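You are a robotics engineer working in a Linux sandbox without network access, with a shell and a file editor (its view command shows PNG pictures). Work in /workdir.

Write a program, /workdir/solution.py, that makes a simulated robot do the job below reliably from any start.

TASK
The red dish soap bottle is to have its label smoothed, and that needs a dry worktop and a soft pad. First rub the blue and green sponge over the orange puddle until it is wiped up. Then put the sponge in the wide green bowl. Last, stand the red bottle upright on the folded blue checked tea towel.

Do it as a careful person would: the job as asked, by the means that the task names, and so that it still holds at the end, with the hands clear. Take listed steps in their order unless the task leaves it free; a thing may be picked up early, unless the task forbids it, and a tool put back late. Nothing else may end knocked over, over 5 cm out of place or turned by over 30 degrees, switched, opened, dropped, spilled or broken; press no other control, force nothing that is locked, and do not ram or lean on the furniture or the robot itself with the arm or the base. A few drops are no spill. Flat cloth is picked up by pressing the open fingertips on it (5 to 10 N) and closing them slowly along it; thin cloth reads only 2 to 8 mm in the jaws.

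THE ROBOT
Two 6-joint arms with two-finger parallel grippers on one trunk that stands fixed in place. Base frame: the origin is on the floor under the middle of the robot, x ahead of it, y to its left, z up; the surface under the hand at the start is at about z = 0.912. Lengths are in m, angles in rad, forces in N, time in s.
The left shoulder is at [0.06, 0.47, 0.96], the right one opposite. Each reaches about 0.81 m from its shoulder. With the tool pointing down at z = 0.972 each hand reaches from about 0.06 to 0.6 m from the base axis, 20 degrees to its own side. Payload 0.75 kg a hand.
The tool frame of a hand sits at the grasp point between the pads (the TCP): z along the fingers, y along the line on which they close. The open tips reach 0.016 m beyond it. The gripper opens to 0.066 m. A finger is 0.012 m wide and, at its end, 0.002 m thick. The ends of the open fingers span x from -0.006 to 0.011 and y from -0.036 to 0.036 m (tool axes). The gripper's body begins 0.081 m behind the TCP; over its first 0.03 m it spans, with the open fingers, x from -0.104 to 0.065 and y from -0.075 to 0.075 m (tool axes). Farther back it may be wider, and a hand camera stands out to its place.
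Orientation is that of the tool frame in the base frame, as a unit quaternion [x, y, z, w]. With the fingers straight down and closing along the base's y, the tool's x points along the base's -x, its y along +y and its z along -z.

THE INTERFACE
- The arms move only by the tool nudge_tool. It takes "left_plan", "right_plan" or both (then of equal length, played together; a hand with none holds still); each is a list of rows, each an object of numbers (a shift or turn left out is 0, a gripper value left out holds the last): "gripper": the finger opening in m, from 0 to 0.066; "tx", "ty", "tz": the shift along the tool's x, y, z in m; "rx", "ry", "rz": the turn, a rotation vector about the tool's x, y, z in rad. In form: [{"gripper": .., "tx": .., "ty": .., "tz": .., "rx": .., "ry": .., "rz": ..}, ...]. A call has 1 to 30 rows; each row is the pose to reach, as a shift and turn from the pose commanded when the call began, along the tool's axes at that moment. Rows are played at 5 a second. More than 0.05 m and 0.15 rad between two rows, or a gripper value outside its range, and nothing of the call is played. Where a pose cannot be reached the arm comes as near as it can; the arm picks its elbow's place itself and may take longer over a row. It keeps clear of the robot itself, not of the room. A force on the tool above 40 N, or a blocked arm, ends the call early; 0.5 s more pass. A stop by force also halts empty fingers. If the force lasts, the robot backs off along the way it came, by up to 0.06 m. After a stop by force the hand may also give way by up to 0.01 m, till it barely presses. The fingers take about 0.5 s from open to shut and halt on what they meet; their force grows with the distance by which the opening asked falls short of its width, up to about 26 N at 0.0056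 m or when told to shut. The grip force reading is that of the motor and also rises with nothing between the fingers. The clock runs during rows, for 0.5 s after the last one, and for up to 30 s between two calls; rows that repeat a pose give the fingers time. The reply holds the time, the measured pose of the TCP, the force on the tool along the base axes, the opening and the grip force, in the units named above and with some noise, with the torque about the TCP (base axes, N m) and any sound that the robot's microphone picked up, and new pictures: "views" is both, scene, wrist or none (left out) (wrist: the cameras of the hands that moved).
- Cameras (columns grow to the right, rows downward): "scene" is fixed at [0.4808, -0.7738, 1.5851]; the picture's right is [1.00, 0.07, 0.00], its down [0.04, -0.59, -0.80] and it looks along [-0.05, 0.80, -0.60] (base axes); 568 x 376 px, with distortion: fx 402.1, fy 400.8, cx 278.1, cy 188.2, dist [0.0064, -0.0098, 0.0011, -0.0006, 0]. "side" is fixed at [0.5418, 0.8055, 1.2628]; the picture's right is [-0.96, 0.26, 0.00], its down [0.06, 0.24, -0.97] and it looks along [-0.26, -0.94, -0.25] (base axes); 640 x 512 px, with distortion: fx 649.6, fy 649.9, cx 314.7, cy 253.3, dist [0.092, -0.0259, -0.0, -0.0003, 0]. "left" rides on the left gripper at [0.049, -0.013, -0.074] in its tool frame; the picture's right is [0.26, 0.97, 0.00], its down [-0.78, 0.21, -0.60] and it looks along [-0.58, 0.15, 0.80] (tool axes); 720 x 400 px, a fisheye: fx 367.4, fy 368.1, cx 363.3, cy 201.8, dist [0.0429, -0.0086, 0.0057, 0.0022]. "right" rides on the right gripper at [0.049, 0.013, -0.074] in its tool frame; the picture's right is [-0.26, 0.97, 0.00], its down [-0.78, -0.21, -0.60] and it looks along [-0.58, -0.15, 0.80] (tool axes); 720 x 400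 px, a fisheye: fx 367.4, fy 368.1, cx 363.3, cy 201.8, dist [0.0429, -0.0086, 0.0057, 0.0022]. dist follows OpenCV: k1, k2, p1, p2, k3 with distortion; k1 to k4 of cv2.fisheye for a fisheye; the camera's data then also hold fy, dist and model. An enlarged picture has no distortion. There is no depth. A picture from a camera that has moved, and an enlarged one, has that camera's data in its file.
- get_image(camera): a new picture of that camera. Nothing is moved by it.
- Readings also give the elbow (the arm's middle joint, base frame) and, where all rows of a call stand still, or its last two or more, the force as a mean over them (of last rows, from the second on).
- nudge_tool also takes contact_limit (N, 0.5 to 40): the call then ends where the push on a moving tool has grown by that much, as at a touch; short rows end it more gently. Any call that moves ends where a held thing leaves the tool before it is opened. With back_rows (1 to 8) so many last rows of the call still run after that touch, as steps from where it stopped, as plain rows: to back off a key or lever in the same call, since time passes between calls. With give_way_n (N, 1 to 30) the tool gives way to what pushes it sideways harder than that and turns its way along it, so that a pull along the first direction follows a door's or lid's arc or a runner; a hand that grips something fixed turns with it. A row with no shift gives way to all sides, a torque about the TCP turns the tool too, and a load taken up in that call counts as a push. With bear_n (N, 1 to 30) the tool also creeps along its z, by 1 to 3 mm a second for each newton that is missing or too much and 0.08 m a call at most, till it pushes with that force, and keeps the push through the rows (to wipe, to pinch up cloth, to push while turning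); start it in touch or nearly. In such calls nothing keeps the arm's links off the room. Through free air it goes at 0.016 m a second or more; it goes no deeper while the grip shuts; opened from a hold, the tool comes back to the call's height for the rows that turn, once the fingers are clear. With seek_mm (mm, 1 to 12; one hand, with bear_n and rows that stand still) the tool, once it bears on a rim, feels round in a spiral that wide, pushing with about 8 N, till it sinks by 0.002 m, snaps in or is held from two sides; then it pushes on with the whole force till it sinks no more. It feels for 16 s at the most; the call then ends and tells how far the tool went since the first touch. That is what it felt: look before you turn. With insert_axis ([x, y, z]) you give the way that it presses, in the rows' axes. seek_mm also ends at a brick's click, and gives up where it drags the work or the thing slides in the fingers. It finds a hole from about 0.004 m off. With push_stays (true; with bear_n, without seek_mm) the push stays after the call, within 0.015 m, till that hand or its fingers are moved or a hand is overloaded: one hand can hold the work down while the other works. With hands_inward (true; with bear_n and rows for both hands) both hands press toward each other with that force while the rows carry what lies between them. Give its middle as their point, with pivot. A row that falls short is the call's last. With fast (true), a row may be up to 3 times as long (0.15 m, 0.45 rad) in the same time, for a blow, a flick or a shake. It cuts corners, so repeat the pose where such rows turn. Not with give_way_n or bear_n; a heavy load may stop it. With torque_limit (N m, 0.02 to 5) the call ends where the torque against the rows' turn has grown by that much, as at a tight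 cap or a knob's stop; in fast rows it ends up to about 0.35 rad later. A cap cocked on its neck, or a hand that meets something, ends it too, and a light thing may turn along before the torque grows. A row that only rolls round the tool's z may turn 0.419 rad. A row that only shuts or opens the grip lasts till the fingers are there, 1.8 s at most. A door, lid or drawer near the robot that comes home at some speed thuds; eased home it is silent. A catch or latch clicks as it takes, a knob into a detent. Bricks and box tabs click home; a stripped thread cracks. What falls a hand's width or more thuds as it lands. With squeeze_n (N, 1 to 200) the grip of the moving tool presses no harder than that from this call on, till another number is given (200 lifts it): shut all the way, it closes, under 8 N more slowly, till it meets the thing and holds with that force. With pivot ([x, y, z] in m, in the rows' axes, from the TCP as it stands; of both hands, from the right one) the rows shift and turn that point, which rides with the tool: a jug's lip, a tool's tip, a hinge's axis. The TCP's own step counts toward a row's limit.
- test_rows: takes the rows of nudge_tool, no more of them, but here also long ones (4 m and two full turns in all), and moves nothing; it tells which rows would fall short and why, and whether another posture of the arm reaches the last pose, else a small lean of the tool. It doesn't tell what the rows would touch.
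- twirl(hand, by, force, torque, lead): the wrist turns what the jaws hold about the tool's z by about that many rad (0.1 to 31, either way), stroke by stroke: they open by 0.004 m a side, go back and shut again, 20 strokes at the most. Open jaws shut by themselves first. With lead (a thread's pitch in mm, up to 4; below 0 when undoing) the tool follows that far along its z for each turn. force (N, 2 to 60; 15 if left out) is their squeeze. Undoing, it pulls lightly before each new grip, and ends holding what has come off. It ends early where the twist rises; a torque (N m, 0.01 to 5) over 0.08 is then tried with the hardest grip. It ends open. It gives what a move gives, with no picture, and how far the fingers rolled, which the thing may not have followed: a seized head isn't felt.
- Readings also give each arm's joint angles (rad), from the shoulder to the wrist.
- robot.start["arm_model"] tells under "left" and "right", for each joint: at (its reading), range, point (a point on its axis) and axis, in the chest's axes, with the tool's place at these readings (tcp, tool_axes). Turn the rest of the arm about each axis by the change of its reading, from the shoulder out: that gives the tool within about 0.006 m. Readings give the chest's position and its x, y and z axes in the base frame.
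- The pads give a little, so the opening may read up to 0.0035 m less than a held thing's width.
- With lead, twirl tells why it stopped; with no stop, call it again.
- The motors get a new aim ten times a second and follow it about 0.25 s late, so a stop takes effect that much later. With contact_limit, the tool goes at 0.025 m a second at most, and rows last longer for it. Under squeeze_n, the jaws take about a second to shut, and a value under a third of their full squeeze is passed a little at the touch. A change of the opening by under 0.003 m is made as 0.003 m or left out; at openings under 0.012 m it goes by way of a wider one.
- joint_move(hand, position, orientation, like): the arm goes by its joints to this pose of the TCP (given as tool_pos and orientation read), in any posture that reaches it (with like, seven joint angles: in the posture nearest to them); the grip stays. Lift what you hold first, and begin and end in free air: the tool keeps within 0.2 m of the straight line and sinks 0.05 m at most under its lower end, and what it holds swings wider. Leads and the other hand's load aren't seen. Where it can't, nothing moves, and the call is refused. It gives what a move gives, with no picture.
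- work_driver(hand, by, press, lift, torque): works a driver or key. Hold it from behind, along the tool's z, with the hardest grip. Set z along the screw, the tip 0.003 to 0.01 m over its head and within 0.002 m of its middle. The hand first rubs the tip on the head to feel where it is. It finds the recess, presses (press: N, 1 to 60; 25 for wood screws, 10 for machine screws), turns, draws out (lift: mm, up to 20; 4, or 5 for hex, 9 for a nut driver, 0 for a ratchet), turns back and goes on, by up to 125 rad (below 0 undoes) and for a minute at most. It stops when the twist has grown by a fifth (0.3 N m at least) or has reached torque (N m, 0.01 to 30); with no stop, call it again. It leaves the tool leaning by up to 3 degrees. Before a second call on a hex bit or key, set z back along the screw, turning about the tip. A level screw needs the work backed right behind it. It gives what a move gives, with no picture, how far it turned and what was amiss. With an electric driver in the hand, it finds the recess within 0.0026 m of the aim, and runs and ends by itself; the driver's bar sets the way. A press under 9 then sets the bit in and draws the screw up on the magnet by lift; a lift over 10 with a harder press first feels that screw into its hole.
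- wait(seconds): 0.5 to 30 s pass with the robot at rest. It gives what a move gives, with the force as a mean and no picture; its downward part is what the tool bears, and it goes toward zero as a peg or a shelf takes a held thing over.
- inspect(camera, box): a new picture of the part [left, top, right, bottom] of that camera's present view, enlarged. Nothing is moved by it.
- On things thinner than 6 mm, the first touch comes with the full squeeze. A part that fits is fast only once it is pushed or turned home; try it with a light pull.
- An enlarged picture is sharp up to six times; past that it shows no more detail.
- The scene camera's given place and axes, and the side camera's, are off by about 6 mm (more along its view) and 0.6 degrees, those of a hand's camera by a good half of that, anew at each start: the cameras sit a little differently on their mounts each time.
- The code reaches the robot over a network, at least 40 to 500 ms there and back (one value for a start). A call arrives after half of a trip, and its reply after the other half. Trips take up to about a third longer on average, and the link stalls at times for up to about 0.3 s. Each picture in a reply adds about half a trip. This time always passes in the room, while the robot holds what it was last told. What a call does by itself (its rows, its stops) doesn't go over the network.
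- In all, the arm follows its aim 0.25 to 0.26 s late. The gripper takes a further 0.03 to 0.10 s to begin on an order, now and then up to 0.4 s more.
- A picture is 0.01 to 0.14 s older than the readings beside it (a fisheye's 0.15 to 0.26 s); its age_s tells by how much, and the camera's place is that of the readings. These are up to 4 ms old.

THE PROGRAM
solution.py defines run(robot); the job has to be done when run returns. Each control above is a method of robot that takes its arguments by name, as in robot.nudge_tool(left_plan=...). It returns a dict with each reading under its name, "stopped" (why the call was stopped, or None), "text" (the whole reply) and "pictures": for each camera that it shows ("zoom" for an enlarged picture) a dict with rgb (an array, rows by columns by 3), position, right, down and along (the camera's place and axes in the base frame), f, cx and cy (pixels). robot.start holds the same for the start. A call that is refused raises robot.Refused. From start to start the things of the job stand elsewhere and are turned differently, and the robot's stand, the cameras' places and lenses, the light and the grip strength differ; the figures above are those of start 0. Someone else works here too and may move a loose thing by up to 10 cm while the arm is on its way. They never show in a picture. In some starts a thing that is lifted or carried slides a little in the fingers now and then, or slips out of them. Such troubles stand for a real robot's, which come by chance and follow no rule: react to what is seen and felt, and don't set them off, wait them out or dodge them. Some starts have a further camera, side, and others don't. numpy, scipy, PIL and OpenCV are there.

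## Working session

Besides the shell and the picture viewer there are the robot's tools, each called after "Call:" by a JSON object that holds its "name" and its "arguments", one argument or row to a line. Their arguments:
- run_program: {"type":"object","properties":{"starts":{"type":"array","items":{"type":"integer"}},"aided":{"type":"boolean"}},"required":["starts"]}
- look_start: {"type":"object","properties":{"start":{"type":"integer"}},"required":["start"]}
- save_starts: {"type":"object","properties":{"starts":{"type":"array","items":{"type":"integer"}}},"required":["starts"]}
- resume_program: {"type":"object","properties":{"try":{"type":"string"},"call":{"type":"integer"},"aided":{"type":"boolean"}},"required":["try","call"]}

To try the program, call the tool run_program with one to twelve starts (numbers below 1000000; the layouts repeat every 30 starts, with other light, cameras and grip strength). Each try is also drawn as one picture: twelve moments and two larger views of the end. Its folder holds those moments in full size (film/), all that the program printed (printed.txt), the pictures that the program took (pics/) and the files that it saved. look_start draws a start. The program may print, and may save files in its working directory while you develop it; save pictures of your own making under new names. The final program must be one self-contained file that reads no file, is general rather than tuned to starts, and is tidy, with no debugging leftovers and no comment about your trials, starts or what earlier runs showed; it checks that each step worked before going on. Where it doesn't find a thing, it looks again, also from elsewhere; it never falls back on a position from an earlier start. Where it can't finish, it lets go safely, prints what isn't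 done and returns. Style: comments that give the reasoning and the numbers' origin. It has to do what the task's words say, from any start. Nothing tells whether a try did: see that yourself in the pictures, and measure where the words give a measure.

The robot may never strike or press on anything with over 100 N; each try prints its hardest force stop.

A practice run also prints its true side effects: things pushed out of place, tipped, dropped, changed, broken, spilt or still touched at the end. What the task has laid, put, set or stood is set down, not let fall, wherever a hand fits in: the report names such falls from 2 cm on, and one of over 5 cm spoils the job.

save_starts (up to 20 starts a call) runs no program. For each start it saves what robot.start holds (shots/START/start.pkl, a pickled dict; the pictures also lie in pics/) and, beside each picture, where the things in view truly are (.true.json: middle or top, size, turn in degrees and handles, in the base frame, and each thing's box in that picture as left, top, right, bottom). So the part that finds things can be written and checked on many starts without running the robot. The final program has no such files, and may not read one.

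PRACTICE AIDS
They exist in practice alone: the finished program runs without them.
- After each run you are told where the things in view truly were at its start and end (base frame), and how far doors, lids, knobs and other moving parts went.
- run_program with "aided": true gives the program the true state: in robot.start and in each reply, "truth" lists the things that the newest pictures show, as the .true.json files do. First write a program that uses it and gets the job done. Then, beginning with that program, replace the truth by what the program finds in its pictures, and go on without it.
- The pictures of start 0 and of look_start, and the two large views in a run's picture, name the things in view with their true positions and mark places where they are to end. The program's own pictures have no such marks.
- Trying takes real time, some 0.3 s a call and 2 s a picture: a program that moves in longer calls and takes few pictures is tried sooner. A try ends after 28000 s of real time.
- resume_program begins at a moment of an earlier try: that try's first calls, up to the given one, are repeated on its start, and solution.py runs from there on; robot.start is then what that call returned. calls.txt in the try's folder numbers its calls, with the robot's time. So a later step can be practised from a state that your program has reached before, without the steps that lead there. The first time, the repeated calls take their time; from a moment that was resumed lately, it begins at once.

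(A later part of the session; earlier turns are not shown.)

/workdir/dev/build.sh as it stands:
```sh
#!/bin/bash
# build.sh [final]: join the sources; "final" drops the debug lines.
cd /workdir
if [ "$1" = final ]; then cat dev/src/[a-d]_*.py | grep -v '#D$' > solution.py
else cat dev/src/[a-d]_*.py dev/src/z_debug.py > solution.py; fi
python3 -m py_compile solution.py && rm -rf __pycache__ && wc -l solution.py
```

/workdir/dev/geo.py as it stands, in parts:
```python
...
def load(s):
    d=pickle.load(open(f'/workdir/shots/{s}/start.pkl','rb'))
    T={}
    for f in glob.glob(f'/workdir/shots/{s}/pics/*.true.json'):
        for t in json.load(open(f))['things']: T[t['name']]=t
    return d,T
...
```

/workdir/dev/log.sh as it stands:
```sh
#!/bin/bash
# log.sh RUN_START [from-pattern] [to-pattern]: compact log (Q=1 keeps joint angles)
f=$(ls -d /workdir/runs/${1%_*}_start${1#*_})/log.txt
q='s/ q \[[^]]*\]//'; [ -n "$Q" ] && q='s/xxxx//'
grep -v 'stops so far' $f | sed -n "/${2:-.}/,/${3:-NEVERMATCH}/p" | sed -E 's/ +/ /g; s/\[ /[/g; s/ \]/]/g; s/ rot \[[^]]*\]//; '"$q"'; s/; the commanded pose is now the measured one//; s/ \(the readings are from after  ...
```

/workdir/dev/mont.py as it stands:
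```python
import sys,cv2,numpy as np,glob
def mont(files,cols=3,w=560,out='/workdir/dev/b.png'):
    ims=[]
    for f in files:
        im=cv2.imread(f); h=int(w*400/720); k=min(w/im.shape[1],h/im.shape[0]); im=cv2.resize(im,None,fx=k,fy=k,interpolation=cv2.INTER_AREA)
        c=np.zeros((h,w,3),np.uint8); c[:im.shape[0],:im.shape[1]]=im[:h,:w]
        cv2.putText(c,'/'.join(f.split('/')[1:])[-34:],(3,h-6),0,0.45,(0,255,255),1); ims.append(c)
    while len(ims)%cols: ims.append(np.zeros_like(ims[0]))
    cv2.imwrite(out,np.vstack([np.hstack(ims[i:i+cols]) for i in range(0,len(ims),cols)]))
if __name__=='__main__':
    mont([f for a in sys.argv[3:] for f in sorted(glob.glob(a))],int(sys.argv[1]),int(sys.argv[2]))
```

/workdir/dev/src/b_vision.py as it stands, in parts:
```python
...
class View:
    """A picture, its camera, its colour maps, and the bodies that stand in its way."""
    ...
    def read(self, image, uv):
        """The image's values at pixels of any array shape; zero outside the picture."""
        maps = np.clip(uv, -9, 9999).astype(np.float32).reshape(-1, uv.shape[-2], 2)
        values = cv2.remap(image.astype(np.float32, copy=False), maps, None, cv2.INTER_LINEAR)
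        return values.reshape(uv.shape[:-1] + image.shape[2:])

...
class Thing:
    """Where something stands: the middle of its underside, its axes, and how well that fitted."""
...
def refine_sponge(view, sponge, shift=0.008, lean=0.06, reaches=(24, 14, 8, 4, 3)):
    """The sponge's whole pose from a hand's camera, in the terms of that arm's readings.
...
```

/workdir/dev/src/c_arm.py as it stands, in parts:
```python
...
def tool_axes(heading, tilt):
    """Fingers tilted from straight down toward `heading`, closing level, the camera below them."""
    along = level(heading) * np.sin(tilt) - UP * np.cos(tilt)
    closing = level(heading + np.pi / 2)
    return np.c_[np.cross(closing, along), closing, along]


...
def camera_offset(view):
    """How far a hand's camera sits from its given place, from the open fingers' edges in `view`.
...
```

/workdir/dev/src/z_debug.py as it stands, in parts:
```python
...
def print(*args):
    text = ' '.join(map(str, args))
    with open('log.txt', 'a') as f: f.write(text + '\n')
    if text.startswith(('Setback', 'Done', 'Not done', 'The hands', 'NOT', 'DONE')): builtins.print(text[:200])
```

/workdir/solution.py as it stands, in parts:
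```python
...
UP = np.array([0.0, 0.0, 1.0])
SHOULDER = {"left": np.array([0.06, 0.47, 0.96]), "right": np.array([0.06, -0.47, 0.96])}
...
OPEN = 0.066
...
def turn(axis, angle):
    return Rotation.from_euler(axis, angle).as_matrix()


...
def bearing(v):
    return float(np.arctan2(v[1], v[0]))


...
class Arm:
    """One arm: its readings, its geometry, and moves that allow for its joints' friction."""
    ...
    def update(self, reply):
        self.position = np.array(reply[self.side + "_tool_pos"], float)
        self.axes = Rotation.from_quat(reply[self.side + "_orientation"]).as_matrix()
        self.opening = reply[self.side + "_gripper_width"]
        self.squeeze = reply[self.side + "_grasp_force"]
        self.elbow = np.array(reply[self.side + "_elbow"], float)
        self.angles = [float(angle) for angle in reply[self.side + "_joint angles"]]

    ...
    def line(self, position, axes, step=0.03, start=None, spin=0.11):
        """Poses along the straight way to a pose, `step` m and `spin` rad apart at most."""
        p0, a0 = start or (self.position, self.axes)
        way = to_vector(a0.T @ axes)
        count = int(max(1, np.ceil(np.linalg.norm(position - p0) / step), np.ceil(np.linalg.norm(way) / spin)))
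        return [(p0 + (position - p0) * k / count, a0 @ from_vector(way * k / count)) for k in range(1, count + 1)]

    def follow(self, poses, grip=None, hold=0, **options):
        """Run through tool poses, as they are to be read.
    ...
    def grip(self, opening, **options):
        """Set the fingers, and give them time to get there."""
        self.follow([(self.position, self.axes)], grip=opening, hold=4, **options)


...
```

View /workdir/runs/015_start29/pics/087_right.png

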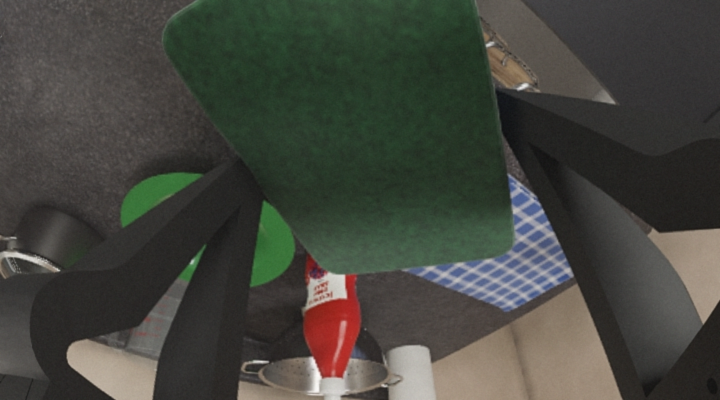

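```bash
cd /workdir && cat > dev/t24.py <<'E'
import sys, json, glob, re, numpy as np, cv2
sys.path.insert(0,'/workdir')
src=''.join(open(f'/workdir/dev/src/{n}').read() for n in ('a_geometry.py','b_vision.py','c_arm.py'))
VERBOSE=False
exec(src)
def pic(path):
    d=json.load(open(path[:-4]+'.json')); d['rgb']=cv2.imread(path)[:,:,::-1].copy(); return d
# the camera in tool axes, nominal
P0=np.array([0.049,0.013,-0.074]); A0=np.array([[-0.26,0.97,0],[-0.78,-0.21,-0.60],[-0.58,-0.15,0.80]]).T; A0=Rotation.from_matrix(A0).as_matrix()
def toolview(run,name):
    v0=View(pic(f'{run}/pics/000_right.png'),(P0,A0)); off=camera_offset(v0)
    # tool frame turned so that z is up and x ahead: base = F @ tool
    F=tool_axes(0.0,np.radians(28))
    return View(pic(f'{run}/pics/{name}'),(F@(P0+off),F@A0))
def fit(view):
    best=None
    for pitch in (-0.3,0,0.3):
      for dz in (-0.008,0,0.008):
        t=refine_sponge(view,Thing([0.003,0,-0.026+dz],0.0,lean=(0,pitch)),lean=0.3)
        if best is None or t.fit>best.fit: best=t
    return best
if __name__=='__main__':
    run=sys.argv[1]
    for n in sys.argv[2:]:
        v=toolview(run,n); t=fit(v)
        print(n,(t.place*1000).round(1),'yaw',np.degrees(t.yaw).round(1),'roll,pitch',np.degrees(t.lean).round(1),round(t.fit,2))
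E
python3 dev/t24.py runs/015_start29 028_right.png 043_right.png 059_right.png 061_right.png 087_right.png 093_right.png 099_right.png
for s in 6 8 10 11 12 18 21 22 24 29; do echo == $s; W=120 dev/log.sh 015_$s "putting" "blue in" | grep -A30 'w 0.06' | awk '{print}' | grep -o 'w 0.[0-9]* g [0-9.]*' | tr '\n' ';'; echo; done
```

```text
028_right.png [  2.3   1.1 -32.7] yaw -1.2 roll,pitch [ 0.3 -0. ] 0.88
043_right.png [  3.    2.8 -31.1] yaw -1.0 roll,pitch [ 0.6 -1.2] 0.49
059_right.png [ -0.7   1.4 -28.6] yaw -3.4 roll,pitch [-1.5 13.8] 0.34
061_right.png [  4.7  -0.8 -34.8] yaw -0.0 roll,pitch [-3.8 -6.8] 0.29
087_right.png [  7.6   2.4 -30.7] yaw 7.7 roll,pitch [  9.7 -19.5] 0.82
093_right.png [  7.7   2.3 -30.6] yaw 7.6 roll,pitch [  9.6 -19.5] 0.81
099_right.png [  7.7   2.3 -30.6] yaw 7.7 roll,pitch [  9.6 -19.7] 0.77
== 6
w 0.0659 g 0.0;w 0.0659 g 0.0;w 0.0382 g 0.1;w 0.0659 g 0.1;w 0.0659 g 0.1;w 0.0659 g 0.1;
== 8
w 0.0659 g 0.1;w 0.0659 g 0.1;w 0.0378 g 0.0;w 0.0659 g 0.1;w 0.0659 g 0.1;w 0.0659 g 0.1;
== 10
w 0.0661 g 0.2;w 0.0661 g 0.1;w 0.0381 g 0.2;w 0.0661 g 0.1;w 0.0661 g 0.0;w 0.0661 g 0.2;
== 11
w 0.0659 g 0.0;w 0.0659 g 0.1;w 0.0381 g 0.1;w 0.0659 g 0.0;w 0.0659 g 0.0;w 0.0659 g 0.1;
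== 12
w 0.0661 g 0.0;w 0.0661 g 0.1;w 0.0661 g 0.1;w 0.0381 g 0.2;w 0.0661 g 0.0;w 0.0661 g 0.0;w 0.0661 g 0.0;
== 18
w 0.0657 g 0.6;w 0.0657 g 0.3;w 0.0657 g 0.0;w 0.0657 g 0.5;w 0.0393 g 5.7;w 0.0393 g 6.3;w 0.0393 g 6.3;w 0.066 g 0.2;w 0.066 g 0.1;w 0.038 g 0.0;w 0.066 g 0.1;w 0.066 g 0.0;w 0.066 g 0.2;
== 21
w 0.066 g 0.0;w 0.066 g 0.0;w 0.0379 g 0.0;w 0.066 g 0.1;w 0.066 g 0.0;w 0.066 g 0.0;
== 22
w 0.0657 g 0.1;w 0.0654 g 0.1;w 0.0376 g 0.0;w 0.0654 g 0.0;w 0.0654 g 0.1;w 0.0654 g 0.2;
== 24
w 0.0659 g 0.1;w 0.0659 g 0.1;w 0.038 g 0.1;w 0.0659 g 0.0;w 0.0659 g 0.1;w 0.0659 g 0.1;
== 29
w 0.066 g 0.1;w 0.066 g 0.1;w 0.0408 g 5.4;w 0.0394 g 5.6;w 0.066 g 0.2;w 0.066 g 0.0;w 0.0394 g 6.5;w 0.0394 g 5.8;w 0.066 g 0.1;w 0.066 g 0.0;w 0.0391 g 5.0;w 0.0391 g 5.5;w 0.066 g 0.0;w 0.066 g 0.1;w 0.066 g 0.1;
```

```bash
cd /workdir && sed -n 44,58p runs/015_start29/calls.txt; W=200 dev/log.sh 015_18 "putting" "blue in"; grep -n "" runs/015_start18/calls.txt | sed -n 45,90p | awk '{printf "%s | ", $0}'; cat dev/exp7.py | head -40
```

```text
44 64.6 s get_image
45 64.8 s get_image
46 67.9 s nudge_tool
47 68.0 s get_image
48 69.6 s nudge_tool
49 72.6 s nudge_tool
50 72.7 s get_image
51 72.8 s get_image
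52 74.8 s nudge_tool
53 74.9 s get_image
54 76.3 s nudge_tool
55 78.5 s nudge_tool
56 80.3 s nudge_tool
57 82.1 s nudge_tool
58 83.9 s nudge_tool
===== putting the sponge in the bowl
bowl by scene [0.6398 -0.1395 0.912] fit 1.00
bottle by scene [0.579 0.0487 0.912] yaw 44.6 fit 0.73
 travel right route 1 gap 0.026 wanted 0.023
 [81.6 r] p [0.4761 -0.2304 0.9724] err [0.5 2.7 6.4] F [-11.4, -5.4, -0.7] w 0.0396 g 5.2 
bowl by scene [0.6402 -0.1395 0.912] fit 1.00
 [83.8 r] p [0.4761 -0.2336 1.0026] err [0.5 -0.5 -5.4] F [-0.7, -0.2, -9.3] w 0.0396 g 4.8 
 [87.0 r] p [0.6048 -0.1589 1.011] err [-0.3 0.4 3.] F [-21.9, -13.9, -7.9] w 0.0396 g 5.4 
bowl by scene [0.6399 -0.1416 0.912] fit 0.94
 [89.9 r] p [0.6407 -0.143 0.9767] err [0.8 -1.4 0.7] F [-28.6, -15.8, -7.5] w 0.0396 g 5.1 
 [91.8 r] p [0.64 -0.1432 0.9578] err [-0.7 -0.2 -5.2] F [22.6, 13.6, 5.0] w 0.0396 g 5.2 
 [93.2 r] p [0.6425 -0.1424 0.9674] err [1.8 0.6 4.4] F [-15.8, -8.3, -8.0] w 0.0396 g 5.4 
 [94.5 r] p [0.6398 -0.1442 0.9545] err [-0.9 -1.2 -8.5] F [28.2, 15.3, 3.9] w 0.0396 g 5.6 
 [96.5 r] p [0.6394 -0.1449 0.9538] err [-0.4 -0.7 -0.7] F [23.8, 14.0, 3.2] w 0.0657 g 0.6 
 [98.7 r] p [0.6417 -0.1425 0.9975] err [1. 0.5 9.5] F [-29.6, -17.2, -9.6] w 0.0657 g 0.3 
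 [100.3 r] p [0.6395 -0.1436 0.9785] err [-1.2 -0.6 -9.5] F [13.9, 7.4, 7.1] w 0.0657 g 0.0 
 [101.8 r] p [0.6414 -0.1417 0.9954] err [0.7 1.3 7.4] F [-29.2, -16.7, -9.2] w 0.0657 g 0.5 
 [104.1 r] p [0.6424 -0.1412 0.9948] err [1. 0.5 -0.6] F [4.1, 0.9, 3.2] w 0.0393 g 5.7 
 [106.1 r] p [0.6381 -0.1437 0.9535] err [-2.6 -0.7 -12.5] F [30.6, 17.0, 4.4] w 0.0393 g 6.3 
 [107.6 r] p [0.6415 -0.1431 0.9665] err [0.8 -0.1 0.5] F [13.0, 8.1, -0.1] w 0.0393 g 6.3 
 [109.6 r] p [0.642 -0.1432 0.9679] err [0.5 -0.1 1.4] F [12.5, 7.7, -2.6] w 0.066 g 0.2 
 [111.3 r] p [0.641 -0.1439 0.987] err [0.3 -0.9 -1.] F [-2.9, -1.2, -9.0] w 0.066 g 0.1 
 [113.3 r] p [0.6407 -0.1434 0.9905] err [-0.3 0.5 3.5] F [-0.3, 0.5, -6.8] w 0.038 g 0.0 
 [115.3 r] p [0.6408 -0.1435 0.9916] err [0.1 -0.1 1.1] F [14.6, 8.1, -0.8] w 0.066 g 0.1 
 [117.6 r] p [0.6114 -0.1602 1.0478] err [-0.3 -0.1 -5.3] F [18.4, 10.0, 1.6] w 0.066 g 0.0 
 [121.4 r] p [0.2441 -0.2391 1.1675] err [-7.1 -0.3 5.5] F [8.2, 9.3, 9.4] w 0.066 g 0.2 
bowl by scene [0.6397 -0.1398 0.912] fit 1.00
blue in bowl scene 0.0024410116
45:45 78.4 s get_image | 46:46 81.6 s nudge_tool | 47:47 81.9 s get_image | 48:48 83.8 s nudge_tool | 49:49 87.0 s nudge_tool | 50:50 87.2 s get_image | 51:51 87.6 s get_image | 52:52 89.9 s nudge_tool | 53:53 90.1 s get_image | 54:54 91.8 s nudge_tool | 55:55 93.2 s nudge_tool | 56:56 94.5 s nudge_tool | 57:57 96.5 s nudge_tool | 58:58 98.7 s nudge_tool | 59:59 100.3 s nudge_tool | 60:60 101.8 s nudge_tool | 61:61 104.1 s nudge_tool | 62:62 106.1 s nudge_tool | 63:63 107.6 s nudge_tool | 64:64 109.6 s nudge_tool | 65:65 111.3 s nudge_tool | 66:66 113.3 s nudge_tool | 67:67 115.3 s nudge_tool | 68:68 117.6 s nudge_tool | 69:69 121.4 s nudge_tool | 70:70 121.6 s get_image | 71:71 122.1 s get_image | 72:72 122.5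 s get_image | 73:73 123.1 s get_image | 74:74 123.8 s get_image | 75:75 127.0 s nudge_tool | 76:76 127.3 s get_image | 77:77 129.8 s joint_move | 78:78 131.6 s nudge_tool | 79:79 131.8 s get_image | 80:80 134.0 s nudge_tool | 81:81 134.2 s get_image | 82:82 136.2 s nudge_tool | 83:83 136.5 s get_image | 84:84 138.1 s nudge_tool | 85:85 138.4 s get_image | 86:86 139.9 s nudge_tool | 87:87 140.1 s get_image | 88:88 141.7 s nudge_tool | 89:89 142.0 s get_image | 90:90 143.6 s nudge_tool | 
def run(robot):
    arm = bare_arm(robot, 'left'); h = np.radians(-38)
    A = turn('z', h - arm.heading_to(arm.position)) @ arm.axes
    for D in (0.60, 0.63, 0.655, 0.68, 0.70):
        goal = at_height(arm.shoulder + D * level(h), 0.245)
        for _ in range(2): arm.follow(arm.line(goal, A, 0.012), hold=2)
        p = Probe.__new__(Probe); p.arm, p.robot = arm, robot; p.cmd = (arm.position, arm.axes); p.q0 = np.array(arm.angles)[[0, 1, 3, 5]]; p.c = np.zeros(4)
        print('D', D)
        for k in range(4): p.step([0, -0.02, 0, 0], n=3, hold=2)
        p.step([0, 0.08, 0, 0], n=6, hold=2)
```

```bash
cd /workdir && cat > dev/wedge.py <<'E'


def bare_arm(robot, side):
    arm = Arm.__new__(Arm); arm.robot, arm.side, arm.shoulder, arm.lag, arm.band = robot, side, SHOULDER[side], np.zeros(3), Arm.FREE
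    arm.update(robot.start); return arm
def go(arm, p, a=None, step=0.008, **o):
    return arm.follow(arm.line(p, arm.axes if a is None else a, step), hold=2, **o)
def snap(arm, name):
    r = arm.robot.get_image(camera='right')
    for t in r.get('truth') or []:
        if 'sponge' in t['name']:
            c = np.array(t['corners']); F = turn('z', bearing(arm.axes[:, 2]))
            e = c[0] - c[3] + c[1] - c[2]
            print('SNAP', name, t['centre'], 'top', t['top_z'], 'rel', ((np.array(t['centre']) - arm.position) @ F * 1000).round(), 'yaw', round(np.degrees(bearing(e @ F)), 1))
E
cat > dev/exp8.py <<'E'
def run(robot):
    arm = bare_arm(robot, 'right'); p = arm.position.copy()
    snap(arm, 'held')
    arm.grip(OPEN); snap(arm, 'open')
    go(arm, p + 0.02 * UP); snap(arm, 'up')
    arm.grip(0.038); snap(arm, 'feel')
E
dev/build.sh; cat dev/wedge.py dev/exp8.py >> solution.py
```

```text
1446 solution.py
```

Call:
{"name": "resume_program", "arguments": {
  "try": "015_start29",
  "call": 53,
  "aided": true
}}

```text
start 29: the program ran to its end; ended at 81 s after 7 calls; force stops 0; side effects: block sponge is still touched; picture: runs/016_start29/film.png
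truly, at the start (base frame, m): block sponge middle [0.413, -0.264, 0.928]; pasta bowl middle [0.6, -0.25, 0.934], turned -90.0 degrees; dish soap squeeze bottle middle [0.585, -0.072, 1.024], turned -21.0 degrees; tea towel middle [0.468, 0.2, 0.915], its own corners [[0.343, 0.042, 0.913], [0.348, 0.043, 0.915], [0.347, 0.05, 0.916], [0.347, 0.055, 0.918]], 26% lying open
truly, at the end (base frame, m): block sponge middle [0.606, -0.218, 0.963]; pasta bowl middle [0.601, -0.248, 0.934], turned -92.0 degrees; dish soap squeeze bottle middle [0.585, -0.072, 1.024], turned -21.0 degrees; tea towel middle [0.468, 0.2, 0.915], its own corners [[0.343, 0.042, 0.913], [0.348, 0.043, 0.915], [0.347, 0.05, 0.916], [0.348, 0.055, 0.918]], 26% lying open; measuring jug middle [0.84, -0.27, 0.984], turned -60.0 degrees; colander middle [0.79, 0.03, 0.974], turned -80.0 degrees; saucepan lid middle [0.803, -0.466, 1.027], turned -130.0 degrees; saucepan middle [0.75, -0.53, 0.961], turned -130.0 degrees; dial middle [0.91, -0.4, 0.96], turned to 0.0 degrees (shut 0.0, open 355.0); kitchen timer middle [0.91, -0.4, 0.929], turned -90.0 degrees; top left unit drawer middle [0.556, 0.12, 0.776], slid to 0.0 (shut 0.0, open 0.6); tumbler middle [0.44, -0.59, 0.958], turned -90.0 degrees
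truly, parts that move: top left unit drawer slides from 0 (shut) to 600 (open) mm: 0 at the start, 0 to 0 on the way, 0 at the end; second left unit drawer slides from 0 (shut) to 600 (open) mm: 0 at the start, 0 to 0 on the way, 0 at the end; dial turns from 0 (shut) to 355 (open) degrees: 0 at the start, 0 to 0 on the way, 0 at the end
```

```bash
cd /workdir && dev/log.sh 016_29; ls runs/016_start29/pics; python3 - <<'E'
import sys; sys.argv=['x']
exec(open('dev/t24.py').read().split("if __name__")[0])
import glob,os
v0=View(pic('runs/015_start29/pics/000_right.png'),(P0,A0)); off=camera_offset(v0); print(off)
F=tool_axes(0.0,np.radians(28))
for f in sorted(glob.glob('runs/016_start29/pics/*right.png')):
    t=fit(View(pic(f),(F@(P0+off),F@A0))); print(f,(t.place*1000).round(1),'yaw',np.degrees(t.yaw).round(1),'roll,pitch',np.degrees(t.lean).round(1),round(t.fit,2))
E
python3 dev/mont.py 2 720 $(ls runs/016_start29/pics/*right.png | tail -4)
```

```text
SNAP held [0.608, -0.217, 0.954] top 0.975 rel [1. -1. -22.] yaw -1.9
 [77.7 r] p [0.6077 -0.2165 0.9759] err [0.5 0. -0.1] F [9.4, 4.8, 4.1] w 0.066 g 0.0 
SNAP open [0.603, -0.223, 0.949] top 0.979 rel [-7. -4. -27.] yaw 12.6
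 [79.3 r] p [0.6083 -0.2144 0.9929] err [1.1 2.1 -3.1] F [-9.0, -5.6, -6.1] w 0.066 g 0.1 
SNAP up [0.606, -0.22, 0.965] top 0.999 rel [-4. -4. -28.] yaw 12.4
 [81.2 r] p [0.6083 -0.2135 0.9948] err [0. 0.9 1.9] F [-9.8, -5.2, -0.9] w 0.0396 g 3.5 
SNAP feel [0.606, -0.218, 0.963] top 0.996 rel [-4. -3. -32.] yaw 9.2
066_right.json
066_right.png
067_right.json
067_right.png
069_right.json
069_right.png
071_right.json
071_right.png
074_right.json
074_right.png
[-0.0042   -0.004825  0.002025]
runs/016_start29/pics/066_right.png [  5.9  -1.1 -35.4] yaw -1.5 roll,pitch [-4.5 -7.3] 0.33
runs/016_start29/pics/067_right.png [  5.9  -1.3 -35.4] yaw -1.8 roll,pitch [-4.8 -7.2] 0.35
runs/016_start29/pics/069_right.png [  0.2  -2.9 -41.2] yaw 12.4 roll,pitch [  2.7 -26.9] 0.5
runs/016_start29/pics/071_right.png [  2.7  -3.4 -40.8] yaw 12.6 roll,pitch [  0.2 -25.6] 0.61
runs/016_start29/pics/074_right.png [  2.4  -6.6 -44.5] yaw 5.2 roll,pitch [ -2.7 -27.5] 0.33
```

View /workdir/dev/b.png

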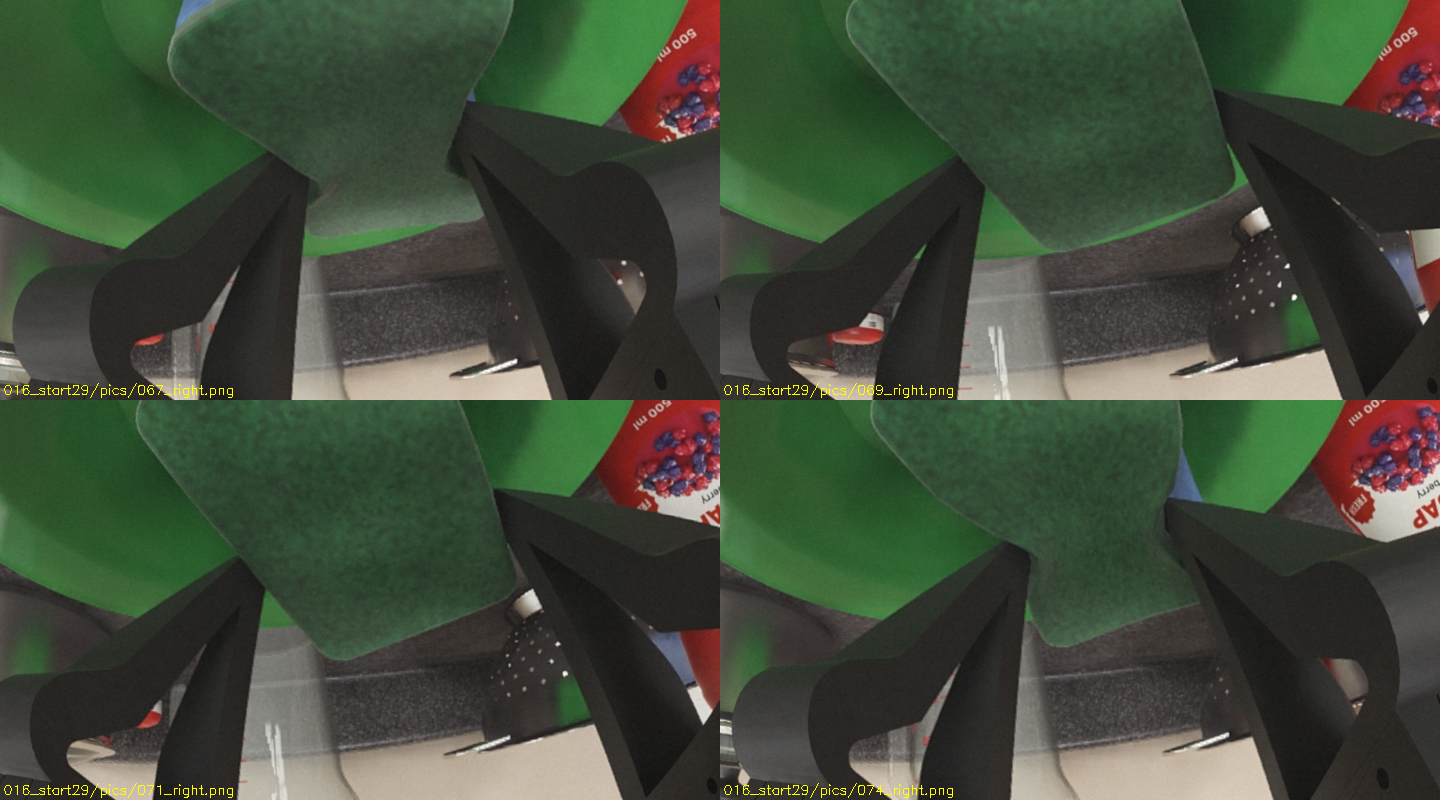

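```bash
cd /workdir && W=200 dev/log.sh 015_29 "finding" "wiping"; for s in 6 8 10 11 12 18 21 22 24 29; do echo == $s; grep -E "puddle offset|^puddle|sponge by|sponge first|sponge 0.041" runs/015_start$s/log.txt | head -8 | cut -c1-110; python3 - <<E
import sys; sys.path.insert(0,'dev')
from geo import load
d,T=load($s); print({k[:6]:v.get('centre') for k,v in T.items() if any(w in k for w in ('sponge','bowl','bottle','spill'))})
E
done; python3 dev/mont.py 2 720 runs/015_start29/dbg_01_puddle.jpg runs/015_start29/dbg_02_puddle.jpg runs/015_start29/pics/007_scene.png runs/015_start29/pics/008_side.png
```

```text
===== finding the puddle
 [3.8 l] p [0.2352 0.2259 1.1592] err [-0.6 -1. -2.8] F [-5.6, 9.7, -9.5] w 0.066 g 0.1 
 [6.5 r] p [0.2351 -0.2276 1.1591] err [-0.7 -0.7 -2.9] F [8.8, 8.7, 10.6] w 0.066 g 0.1 
bottle by scene [0.5974 -0.0406 0.912] yaw 8.0 fit 0.66
bowl by scene [0.6066 -0.2128 0.912] fit 0.93
puddle by scene [0.4145 -0.0765 0.912] fit 1.00
 [9.9 r] p [0.3633 -0.1302 1.0234] err [-1. 2.1 1.4] F [-1.0, 0.5, 5.7] w 0.066 g 0.1 
puddle close [0.4053 -0.0993 0.912] fit 0.69
 [11.7 r] p [0.342 -0.1559 1.0814] err [1.2 2.4 -0.6] F [0.8, 1.3, -7.7] w 0.066 g 0.1 
puddle close [0.4095 -0.0999 0.912] fit 0.62
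puddle offset 0.9487169981002808 [0.0005 -0.0005 0.]
puddle offset 0.9183419346809387 [0.0245 0.0475 0.]
 [14.2 r] p [0.2608 -0.249 1.1646] err [-0. -1.9 2.6] F [1.5, 0.5, -6.8] w 0.066 g 0.0 
===== wiping up the puddle
== 6
puddle by scene [ 0.4354 -0.0426  0.912 ] yaw 0.0 lean [0. 0.] fit 1.00
puddle close [ 0.4544 -0.0402  0.912 ] yaw 0.0 lean [0. 0.] fit 1.00
puddle offset 0.8833440542221069 [ 0.0204 -0.0002  0.    ]
puddle offset 0.8326534032821655 [0.0044 0.0158 0.    ]
sponge by scene [ 0.4936 -0.19    0.912 ] yaw 88.8 lean [0. 0.] fit 1.00
sponge first [ 0.4924 -0.196   0.9187] yaw 86.8 lean [ 0.6 -0.5] fit 1.00
sponge 0.041 miss [-1.4  0.7 -4.3] [ 0.4897 -0.1962  0.9167] yaw 86.7 lean [ 0.6 -0.2] fit 1.00
sponge 0.041 miss [-0.6 -0.7 -0.3] [ 0.49   -0.1963  0.9169] yaw 86.5 lean [ 0.6 -0.3] fit 1.00
{'block ': [0.488, -0.197, 0.928], 'pasta ': [0.65, -0.2, 0.934], 'dish s': [0.638, 0.029, 1.024]}
== 8
puddle by scene [0.4674 0.0037 0.912 ] yaw 0.0 lean [0. 0.] fit 1.00
puddle close [0.4498 0.0024 0.912 ] yaw 0.0 lean [0. 0.] fit 0.73
puddle close [0.4498 0.0038 0.912 ] yaw 0.0 lean [0. 0.] fit 0.69
puddle offset 0.8718645572662354 [-0.0026 -0.0003  0.    ]
puddle offset 0.7692307829856873 [0.0134 0.0117 0.    ]
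sponge by scene [ 0.4187 -0.1304  0.912 ] yaw 52.1 lean [0. 0.] fit 1.00
sponge first [ 0.4005 -0.1376  0.9168] yaw 53.1 lean [-0.9  0.9] fit 1.00
sponge 0.041 miss [ 0.6 -0.4 -0.5] [ 0.4014 -0.1387  0.9171] yaw 53.3 lean [1.3 1.5] fit 1.00
{'block ': [0.406, -0.136, 0.928], 'pasta ': [0.65, -0.15, 0.934], 'dish s': [0.58, 0.028, 1.024]}
== 10
puddle by scene [ 0.4472 -0.028   0.912 ] yaw 0.0 lean [0. 0.] fit 1.00
puddle close [ 0.4537 -0.0434  0.912 ] yaw 0.0 lean [0. 0.] fit 0.99
puddle offset 0.8772279024124146 [ 0.0077 -0.0154  0.    ]
puddle offset 0.7580645084381104 [-0.0003 -0.0194  0.    ]
sponge by scene [ 0.3796 -0.2297  0.912 ] yaw 133.8 lean [0. 0.] fit 1.00
sponge first [ 0.3741 -0.2249  0.918 ] yaw 132.2 lean [ 1.8 -1.2] fit 1.00
sponge 0.041 miss [ 0.8 -0.7 -0.9] [ 0.3744 -0.2268  0.9176] yaw 132.3 lean [ 1.9 -1.3] fit 1.00
{'block ': [0.377, -0.235, 0.928], 'pasta ': [0.65, -0.2, 0.934], 'dish s': [0.601, 0.043, 1.024]}
== 11
puddle by scene [ 0.4524 -0.116   0.912 ] yaw 0.0 lean [0. 0.] fit 1.00
puddle close [ 0.4495 -0.1028  0.912 ] yaw 0.0 lean [0. 0.] fit 1.00
puddle offset 0.8889297842979431 [-0.0045  0.0132  0.    ]
puddle offset 0.9335376024246216 [-0.0125 -0.0108  0.    ]
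sponge by scene [ 0.3504 -0.3362  0.912 ] yaw 175.6 lean [0. 0.] fit 0.98
sponge first [ 0.3494 -0.3277  0.9145] yaw 174.3 lean [0.3 1.2] fit 1.00
sponge 0.041 miss [ 2.5 -0.5  0.9] [ 0.3527 -0.3269  0.9146] yaw 174.1 lean [0.4 1.2] fit 1.00
{'block ': [0.355, -0.325, 0.928], 'pasta ': [0.65, -0.25, 0.934], 'dish s': [0.604, -0.078, 1.024]}
== 12
puddle by scene [ 0.4097 -0.05    0.912 ] yaw 0.0 lean [0. 0.] fit 0.78
puddle by side [ 0.397  -0.0416  0.912 ] yaw 0.0 lean [0. 0.] fit 1.00
puddle close [ 0.4033 -0.0563  0.912 ] yaw 0.0 lean [0. 0.] fit 1.00
puddle offset 0.7176244854927063 [-0.0067 -0.0083  0.    ]
puddle offset 0.7565133571624756 [ 0.0053 -0.0163  0.    ]
sponge by scene [ 0.3309 -0.1771  0.912 ] yaw 17.9 lean [0. 0.] fit 1.00
sponge first [ 0.3414 -0.1744  0.9245] yaw 21.0 lean [-3.  -3.4] fit 1.00
sponge 0.041 miss [-1.3  0.1 -1.5] [ 0.339  -0.1727  0.921 ] yaw 21.8 lean [-3.4 -3.1] fit 1.00
{'block ': [0.332, -0.173, 0.928], 'pasta ': [0.6, -0.2, 0.934], 'dish s': [0.554, 0.042, 1.024]}
== 18
puddle by scene [0.4437 0.0255 0.912 ] yaw 0.0 lean [0. 0.] fit 0.62
puddle by side [0.4486 0.0012 0.912 ] yaw 0.0 lean [0. 0.] fit 1.00
puddle close [0.4494 0.001  0.912 ] yaw 0.0 lean [0. 0.] fit 1.00
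puddle offset 0.7204036712646484 [ 0.0074 -0.019   0.    ]
puddle offset 0.9445952773094177 [-0.0006  0.001   0.    ]
sponge by scene [ 0.4192 -0.1174  0.912 ] yaw 118.0 lean [0. 0.] fit 1.00
sponge first [ 0.4234 -0.119   0.9231] yaw 117.7 lean [1.4 1.2] fit 1.00
sponge 0.041 miss [ 1.7 -0.6 -0.6] [ 0.4244 -0.1209  0.9201] yaw 116.8 lean [0.9 0.8] fit 1.00
{'block ': [0.423, -0.119, 0.928], 'pasta ': [0.65, -0.15, 0.934], 'dish s': [0.589, 0.045, 1.024]}
== 21
puddle by scene [0.4515 0.0113 0.912 ] yaw 0.0 lean [0. 0.] fit 1.00
puddle close [ 0.4521 -0.0103  0.912 ] yaw 0.0 lean [0. 0.] fit 0.95
puddle offset 0.7302908301353455 [ 0.0021 -0.0183  0.    ]
puddle offset 0.8162407875061035 [-0.0059 -0.0183  0.    ]
sponge by scene [ 0.4361 -0.2401  0.912 ] yaw 20.8 lean [0. 0.] fit 1.00
sponge first [ 0.4402 -0.2403  0.9206] yaw 20.2 lean [-3.2 -1.8] fit 1.00
sponge 0.041 miss [-2.4  1.3 -1.3] [ 0.4387 -0.2328  0.9193] yaw 21.0 lean [-3.2 -2.1] fit 1.00
{'block ': [0.433, -0.231, 0.928], 'pasta ': [0.65, -0.15, 0.934], 'dish s': [0.629, 0.053, 1.024]}
== 22
puddle by scene [ 0.4692 -0.0629  0.912 ] yaw 0.0 lean [0. 0.] fit 1.00
puddle close [ 0.4522 -0.0519  0.912 ] yaw 0.0 lean [0. 0.] fit 1.00
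puddle offset 0.8958249688148499 [-0.0178  0.0121  0.    ]
puddle offset 0.868492841720581 [-0.0018  0.0001  0.    ]
sponge by scene [ 0.3923 -0.2908  0.912 ] yaw 56.3 lean [0. 0.] fit 1.00
sponge first [ 0.3913 -0.297   0.915 ] yaw 55.5 lean [-0.7  0.6] fit 1.00
sponge 0.041 miss [-0.3  1.7 -0.8] [ 0.3918 -0.2931  0.915 ] yaw 55.4 lean [-1.   0.4] fit 1.00
{'block ': [0.393, -0.292, 0.928], 'pasta ': [0.65, -0.2, 0.934], 'dish s': [0.608, 0.008, 1.024]}
== 24
puddle by scene [ 0.4045 -0.0506  0.912 ] yaw 0.0 lean [0. 0.] fit 1.00
puddle close [ 0.4012 -0.0451  0.912 ] yaw 0.0 lean [0. 0.] fit 1.00
puddle offset 0.750719428062439 [-0.0048  0.0109  0.    ]
puddle offset 0.8131487965583801 [-0.0088  0.0029  0.    ]
sponge by scene [ 0.3824 -0.2679  0.912 ] yaw 91.1 lean [0. 0.] fit 1.00
sponge first [ 0.3853 -0.2758  0.9209] yaw 91.3 lean [1.  0.9] fit 1.00
sponge 0.041 miss [-0.6 -0.4 -0.8] [ 0.3851 -0.2752  0.9185] yaw 90.9 lean [ 0.9 -0. ] fit 1.00
{'block ': [0.385, -0.275, 0.928], 'pasta ': [0.6, -0.2, 0.934], 'dish s': [0.556, 0.031, 1.024]}
== 29
puddle by scene [ 0.4145 -0.0765  0.912 ] yaw 0.0 lean [0. 0.] fit 1.00
puddle close [ 0.4053 -0.0993  0.912 ] yaw 0.0 lean [0. 0.] fit 0.69
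puddle close [ 0.4095 -0.0999  0.912 ] yaw 0.0 lean [0. 0.] fit 0.62
puddle offset 0.9487169981002808 [ 0.0005 -0.0005  0.    ]
puddle offset 0.9183419346809387 [0.0245 0.0475 0.    ]
sponge by scene [ 0.4278 -0.234   0.912 ] yaw 64.5 lean [0. 0.] fit 0.94
sponge first [ 0.4117 -0.2704  0.9161] yaw 65.2 lean [-1.4 -0.9] fit 1.00
sponge 0.041 miss [-0.1  2.   0.8] [ 0.412  -0.2655  0.9154] yaw 65.4 lean [-1.7 -0.8] fit 1.00
{'block ': [0.413, -0.264, 0.928], 'pasta ': [0.6, -0.25, 0.934], 'dish s': [0.585, -0.072, 1.024]}
```

View /workdir/dev/b.png

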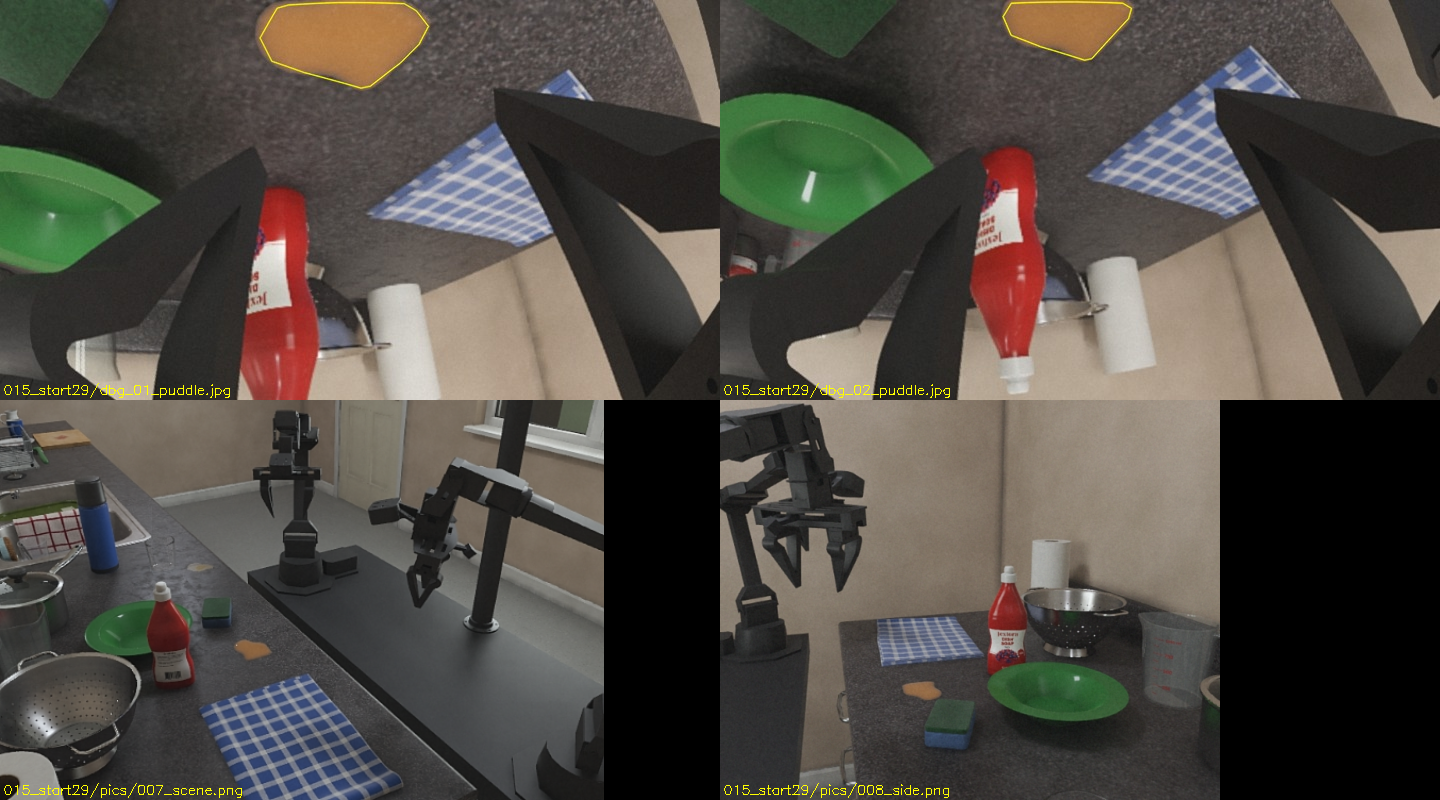

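```bash
cd /workdir && cat > dev/exp8.py <<'E'
def wiggle(arm, p, a, moves, spin=0.11):
    """moves: (dz, yaw, roll, pitch) about the fingertips"""
    poses = []; last = (arm.position, arm.axes); h = bearing(a[:, 2]); tip = p + 0.01 * a[:, 2]
    for dz, yaw, roll, pitch in moves:
        R = turn('z', h + np.radians(yaw)) @ turn('x', np.radians(roll)) @ turn('y', np.radians(pitch)) @ turn('z', -h)
        goal = (tip + dz * UP + R @ (p - tip), R @ a); poses += arm.line(*goal, 0.006, start=last, spin=spin); last = goal
    arm.follow(poses, hold=2)
def run(robot):
    arm = bare_arm(robot, 'right'); a = arm.axes
    p = np.array([0.6, -0.248, 0.9625]); go(arm, p + 0.014 * UP); go(arm, p)
    snap(arm, 'held')
    arm.grip(OPEN); snap(arm, 'open')
    go(arm, p + 0.02 * UP); snap(arm, 'up')
    go(arm, p - 0.006 * UP); snap(arm, 'down6')
    go(arm, p + 0.02 * UP); snap(arm, 'up')
    go(arm, p - 0.012 * UP); snap(arm, 'down12')
    go(arm, p + 0.02 * UP); snap(arm, 'up')
    wiggle(arm, p, a, [(-0.008, 0, 0, 0), (-0.008, 20, 0, 0)]); snap(arm, 'yaw+')
    wiggle(arm, p, a, [(-0.008, 0, 0, 0), (0.02, 0, 0, 0)]); snap(arm, 'up')
E
dev/build.sh; cat dev/wedge.py dev/exp8.py >> solution.py
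```

```text
1446 solution.py
```

Call:
{"name": "resume_program", "arguments": {
  "try": "015_start29",
  "call": 53,
  "aided": true
}}

```text
start 29: the program ran to its end; ended at 95 s after 19 calls; force stops 0; side effects: none; picture: runs/017_start29/film.png
truly, at the start (base frame, m): block sponge middle [0.413, -0.264, 0.928]; pasta bowl middle [0.6, -0.25, 0.934], turned -90.0 degrees; dish soap squeeze bottle middle [0.585, -0.072, 1.024], turned -21.0 degrees; tea towel middle [0.468, 0.2, 0.915], its own corners [[0.343, 0.042, 0.913], [0.348, 0.043, 0.915], [0.347, 0.05, 0.916], [0.347, 0.055, 0.918]], 26% lying open
truly, at the end (base frame, m): block sponge middle [0.6, -0.249, 0.937]; pasta bowl middle [0.601, -0.248, 0.934], turned -92.0 degrees; dish soap squeeze bottle middle [0.585, -0.072, 1.024], turned -21.0 degrees; tea towel middle [0.468, 0.2, 0.915], its own corners [[0.343, 0.042, 0.913], [0.348, 0.043, 0.915], [0.347, 0.05, 0.916], [0.348, 0.055, 0.918]], 26% lying open; measuring jug middle [0.84, -0.27, 0.984], turned -60.0 degrees; saucepan lid middle [0.803, -0.466, 1.027], turned -130.0 degrees; saucepan middle [0.75, -0.53, 0.961], turned -130.0 degrees; colander middle [0.79, 0.03, 0.974], turned -80.0 degrees; dial middle [0.91, -0.4, 0.96], turned to 0.0 degrees (shut 0.0, open 355.0); kitchen timer middle [0.91, -0.4, 0.929], turned -90.0 degrees; tumbler middle [0.44, -0.59, 0.958], turned -90.0 degrees; top left unit drawer middle [0.556, 0.12, 0.776], slid to 0.0 (shut 0.0, open 0.6); vacuum flask middle [0.58, -0.69, 1.038], turned -90.0 degrees
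truly, parts that move: dial turns from 0 (shut) to 355 (open) degrees: 0 at the start, 0 to 0 on the way, 0 at the end; top left unit drawer slides from 0 (shut) to 600 (open) mm: 0 at the start, 0 to 0 on the way, 0 at the end
```

```bash
cd /workdir && dev/log.sh 017_29;  python3 dev/mont.py 3 480 $(ls runs/017_start29/pics/*right.png | tail -9)
```

```text
 [76.9 r] p [0.6002 -0.245 0.9605] err [0.2 3. -16.] F [22.1, 9.3, 1.3] w 0.039 g 4.5 
 [78.1 r] p [0.6002 -0.2481 0.9626] err [0.2 -0.1 0.1] F [20.9, 9.9, 1.0] w 0.039 g 4.7 
SNAP held [0.602, -0.248, 0.939] top 0.96 rel [2. -1. -24.] yaw -1.1
 [79.9 r] p [0.5997 -0.2485 0.9628] err [-0.5 -0.4 0.2] F [20.6, 8.0, -0.1] w 0.066 g 0.0 
SNAP open [0.601, -0.248, 0.936] top 0.952 rel [1. -0. -27.] yaw -1.4
 [81.6 r] p [0.6024 -0.2472 0.9839] err [2.4 0.8 1.4] F [-0.3, 0.9, -7.9] w 0.066 g 0.0 
SNAP up [0.601, -0.248, 0.936] top 0.952 rel [-2. -0. -48.] yaw -1.8
 [83.5 r] p [0.598 -0.2493 0.9598] err [-2. -1.3 3.3] F [7.4, 3.3, 5.8] w 0.066 g 0.0 
SNAP down6 [0.601, -0.248, 0.936] top 0.952 rel [3. -0. -24.] yaw -2.0
 [85.1 r] p [0.6018 -0.2484 0.9809] err [1.8 -0.4 -1.6] F [-0.4, -1.0, -8.1] w 0.066 g 0.0 
SNAP up [0.601, -0.248, 0.936] top 0.952 rel [-1. 1. -45.] yaw -1.3
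 [87.0 r] p [0.5982 -0.2467 0.9558] err [-1.8 1.3 5.3] F [7.6, 2.2, 6.5] w 0.066 g 0.1 
SNAP down12 [0.6, -0.247, 0.938] top 0.958 rel [2. -1. -18.] yaw -1.1
 [88.8 r] p [0.6013 -0.2475 0.9774] err [1.3 0.5 -5.1] F [0.6, 0.3, -6.5] w 0.066 g 0.1 
SNAP up [0.601, -0.248, 0.936] top 0.952 rel [-0. -0. -41.] yaw -1.3
 [91.5 r] p [0.6014 -0.2501 0.9632] err [0.5 -0.8 8.7] F [-19.5, -5.3, -4.2] w 0.066 g 0.0 
SNAP yaw+ [0.6, -0.251, 0.937] top 0.956 rel [-2. 0. -26.] yaw -8.9
 [94.4 r] p [0.6004 -0.2475 0.9729] err [0.4 0.5 -9.6] F [0.7, -0.7, -8.9] w 0.066 g 0.0 
SNAP up [0.6, -0.249, 0.937] top 0.954 rel [-1. -1. -36.] yaw 5.1
```

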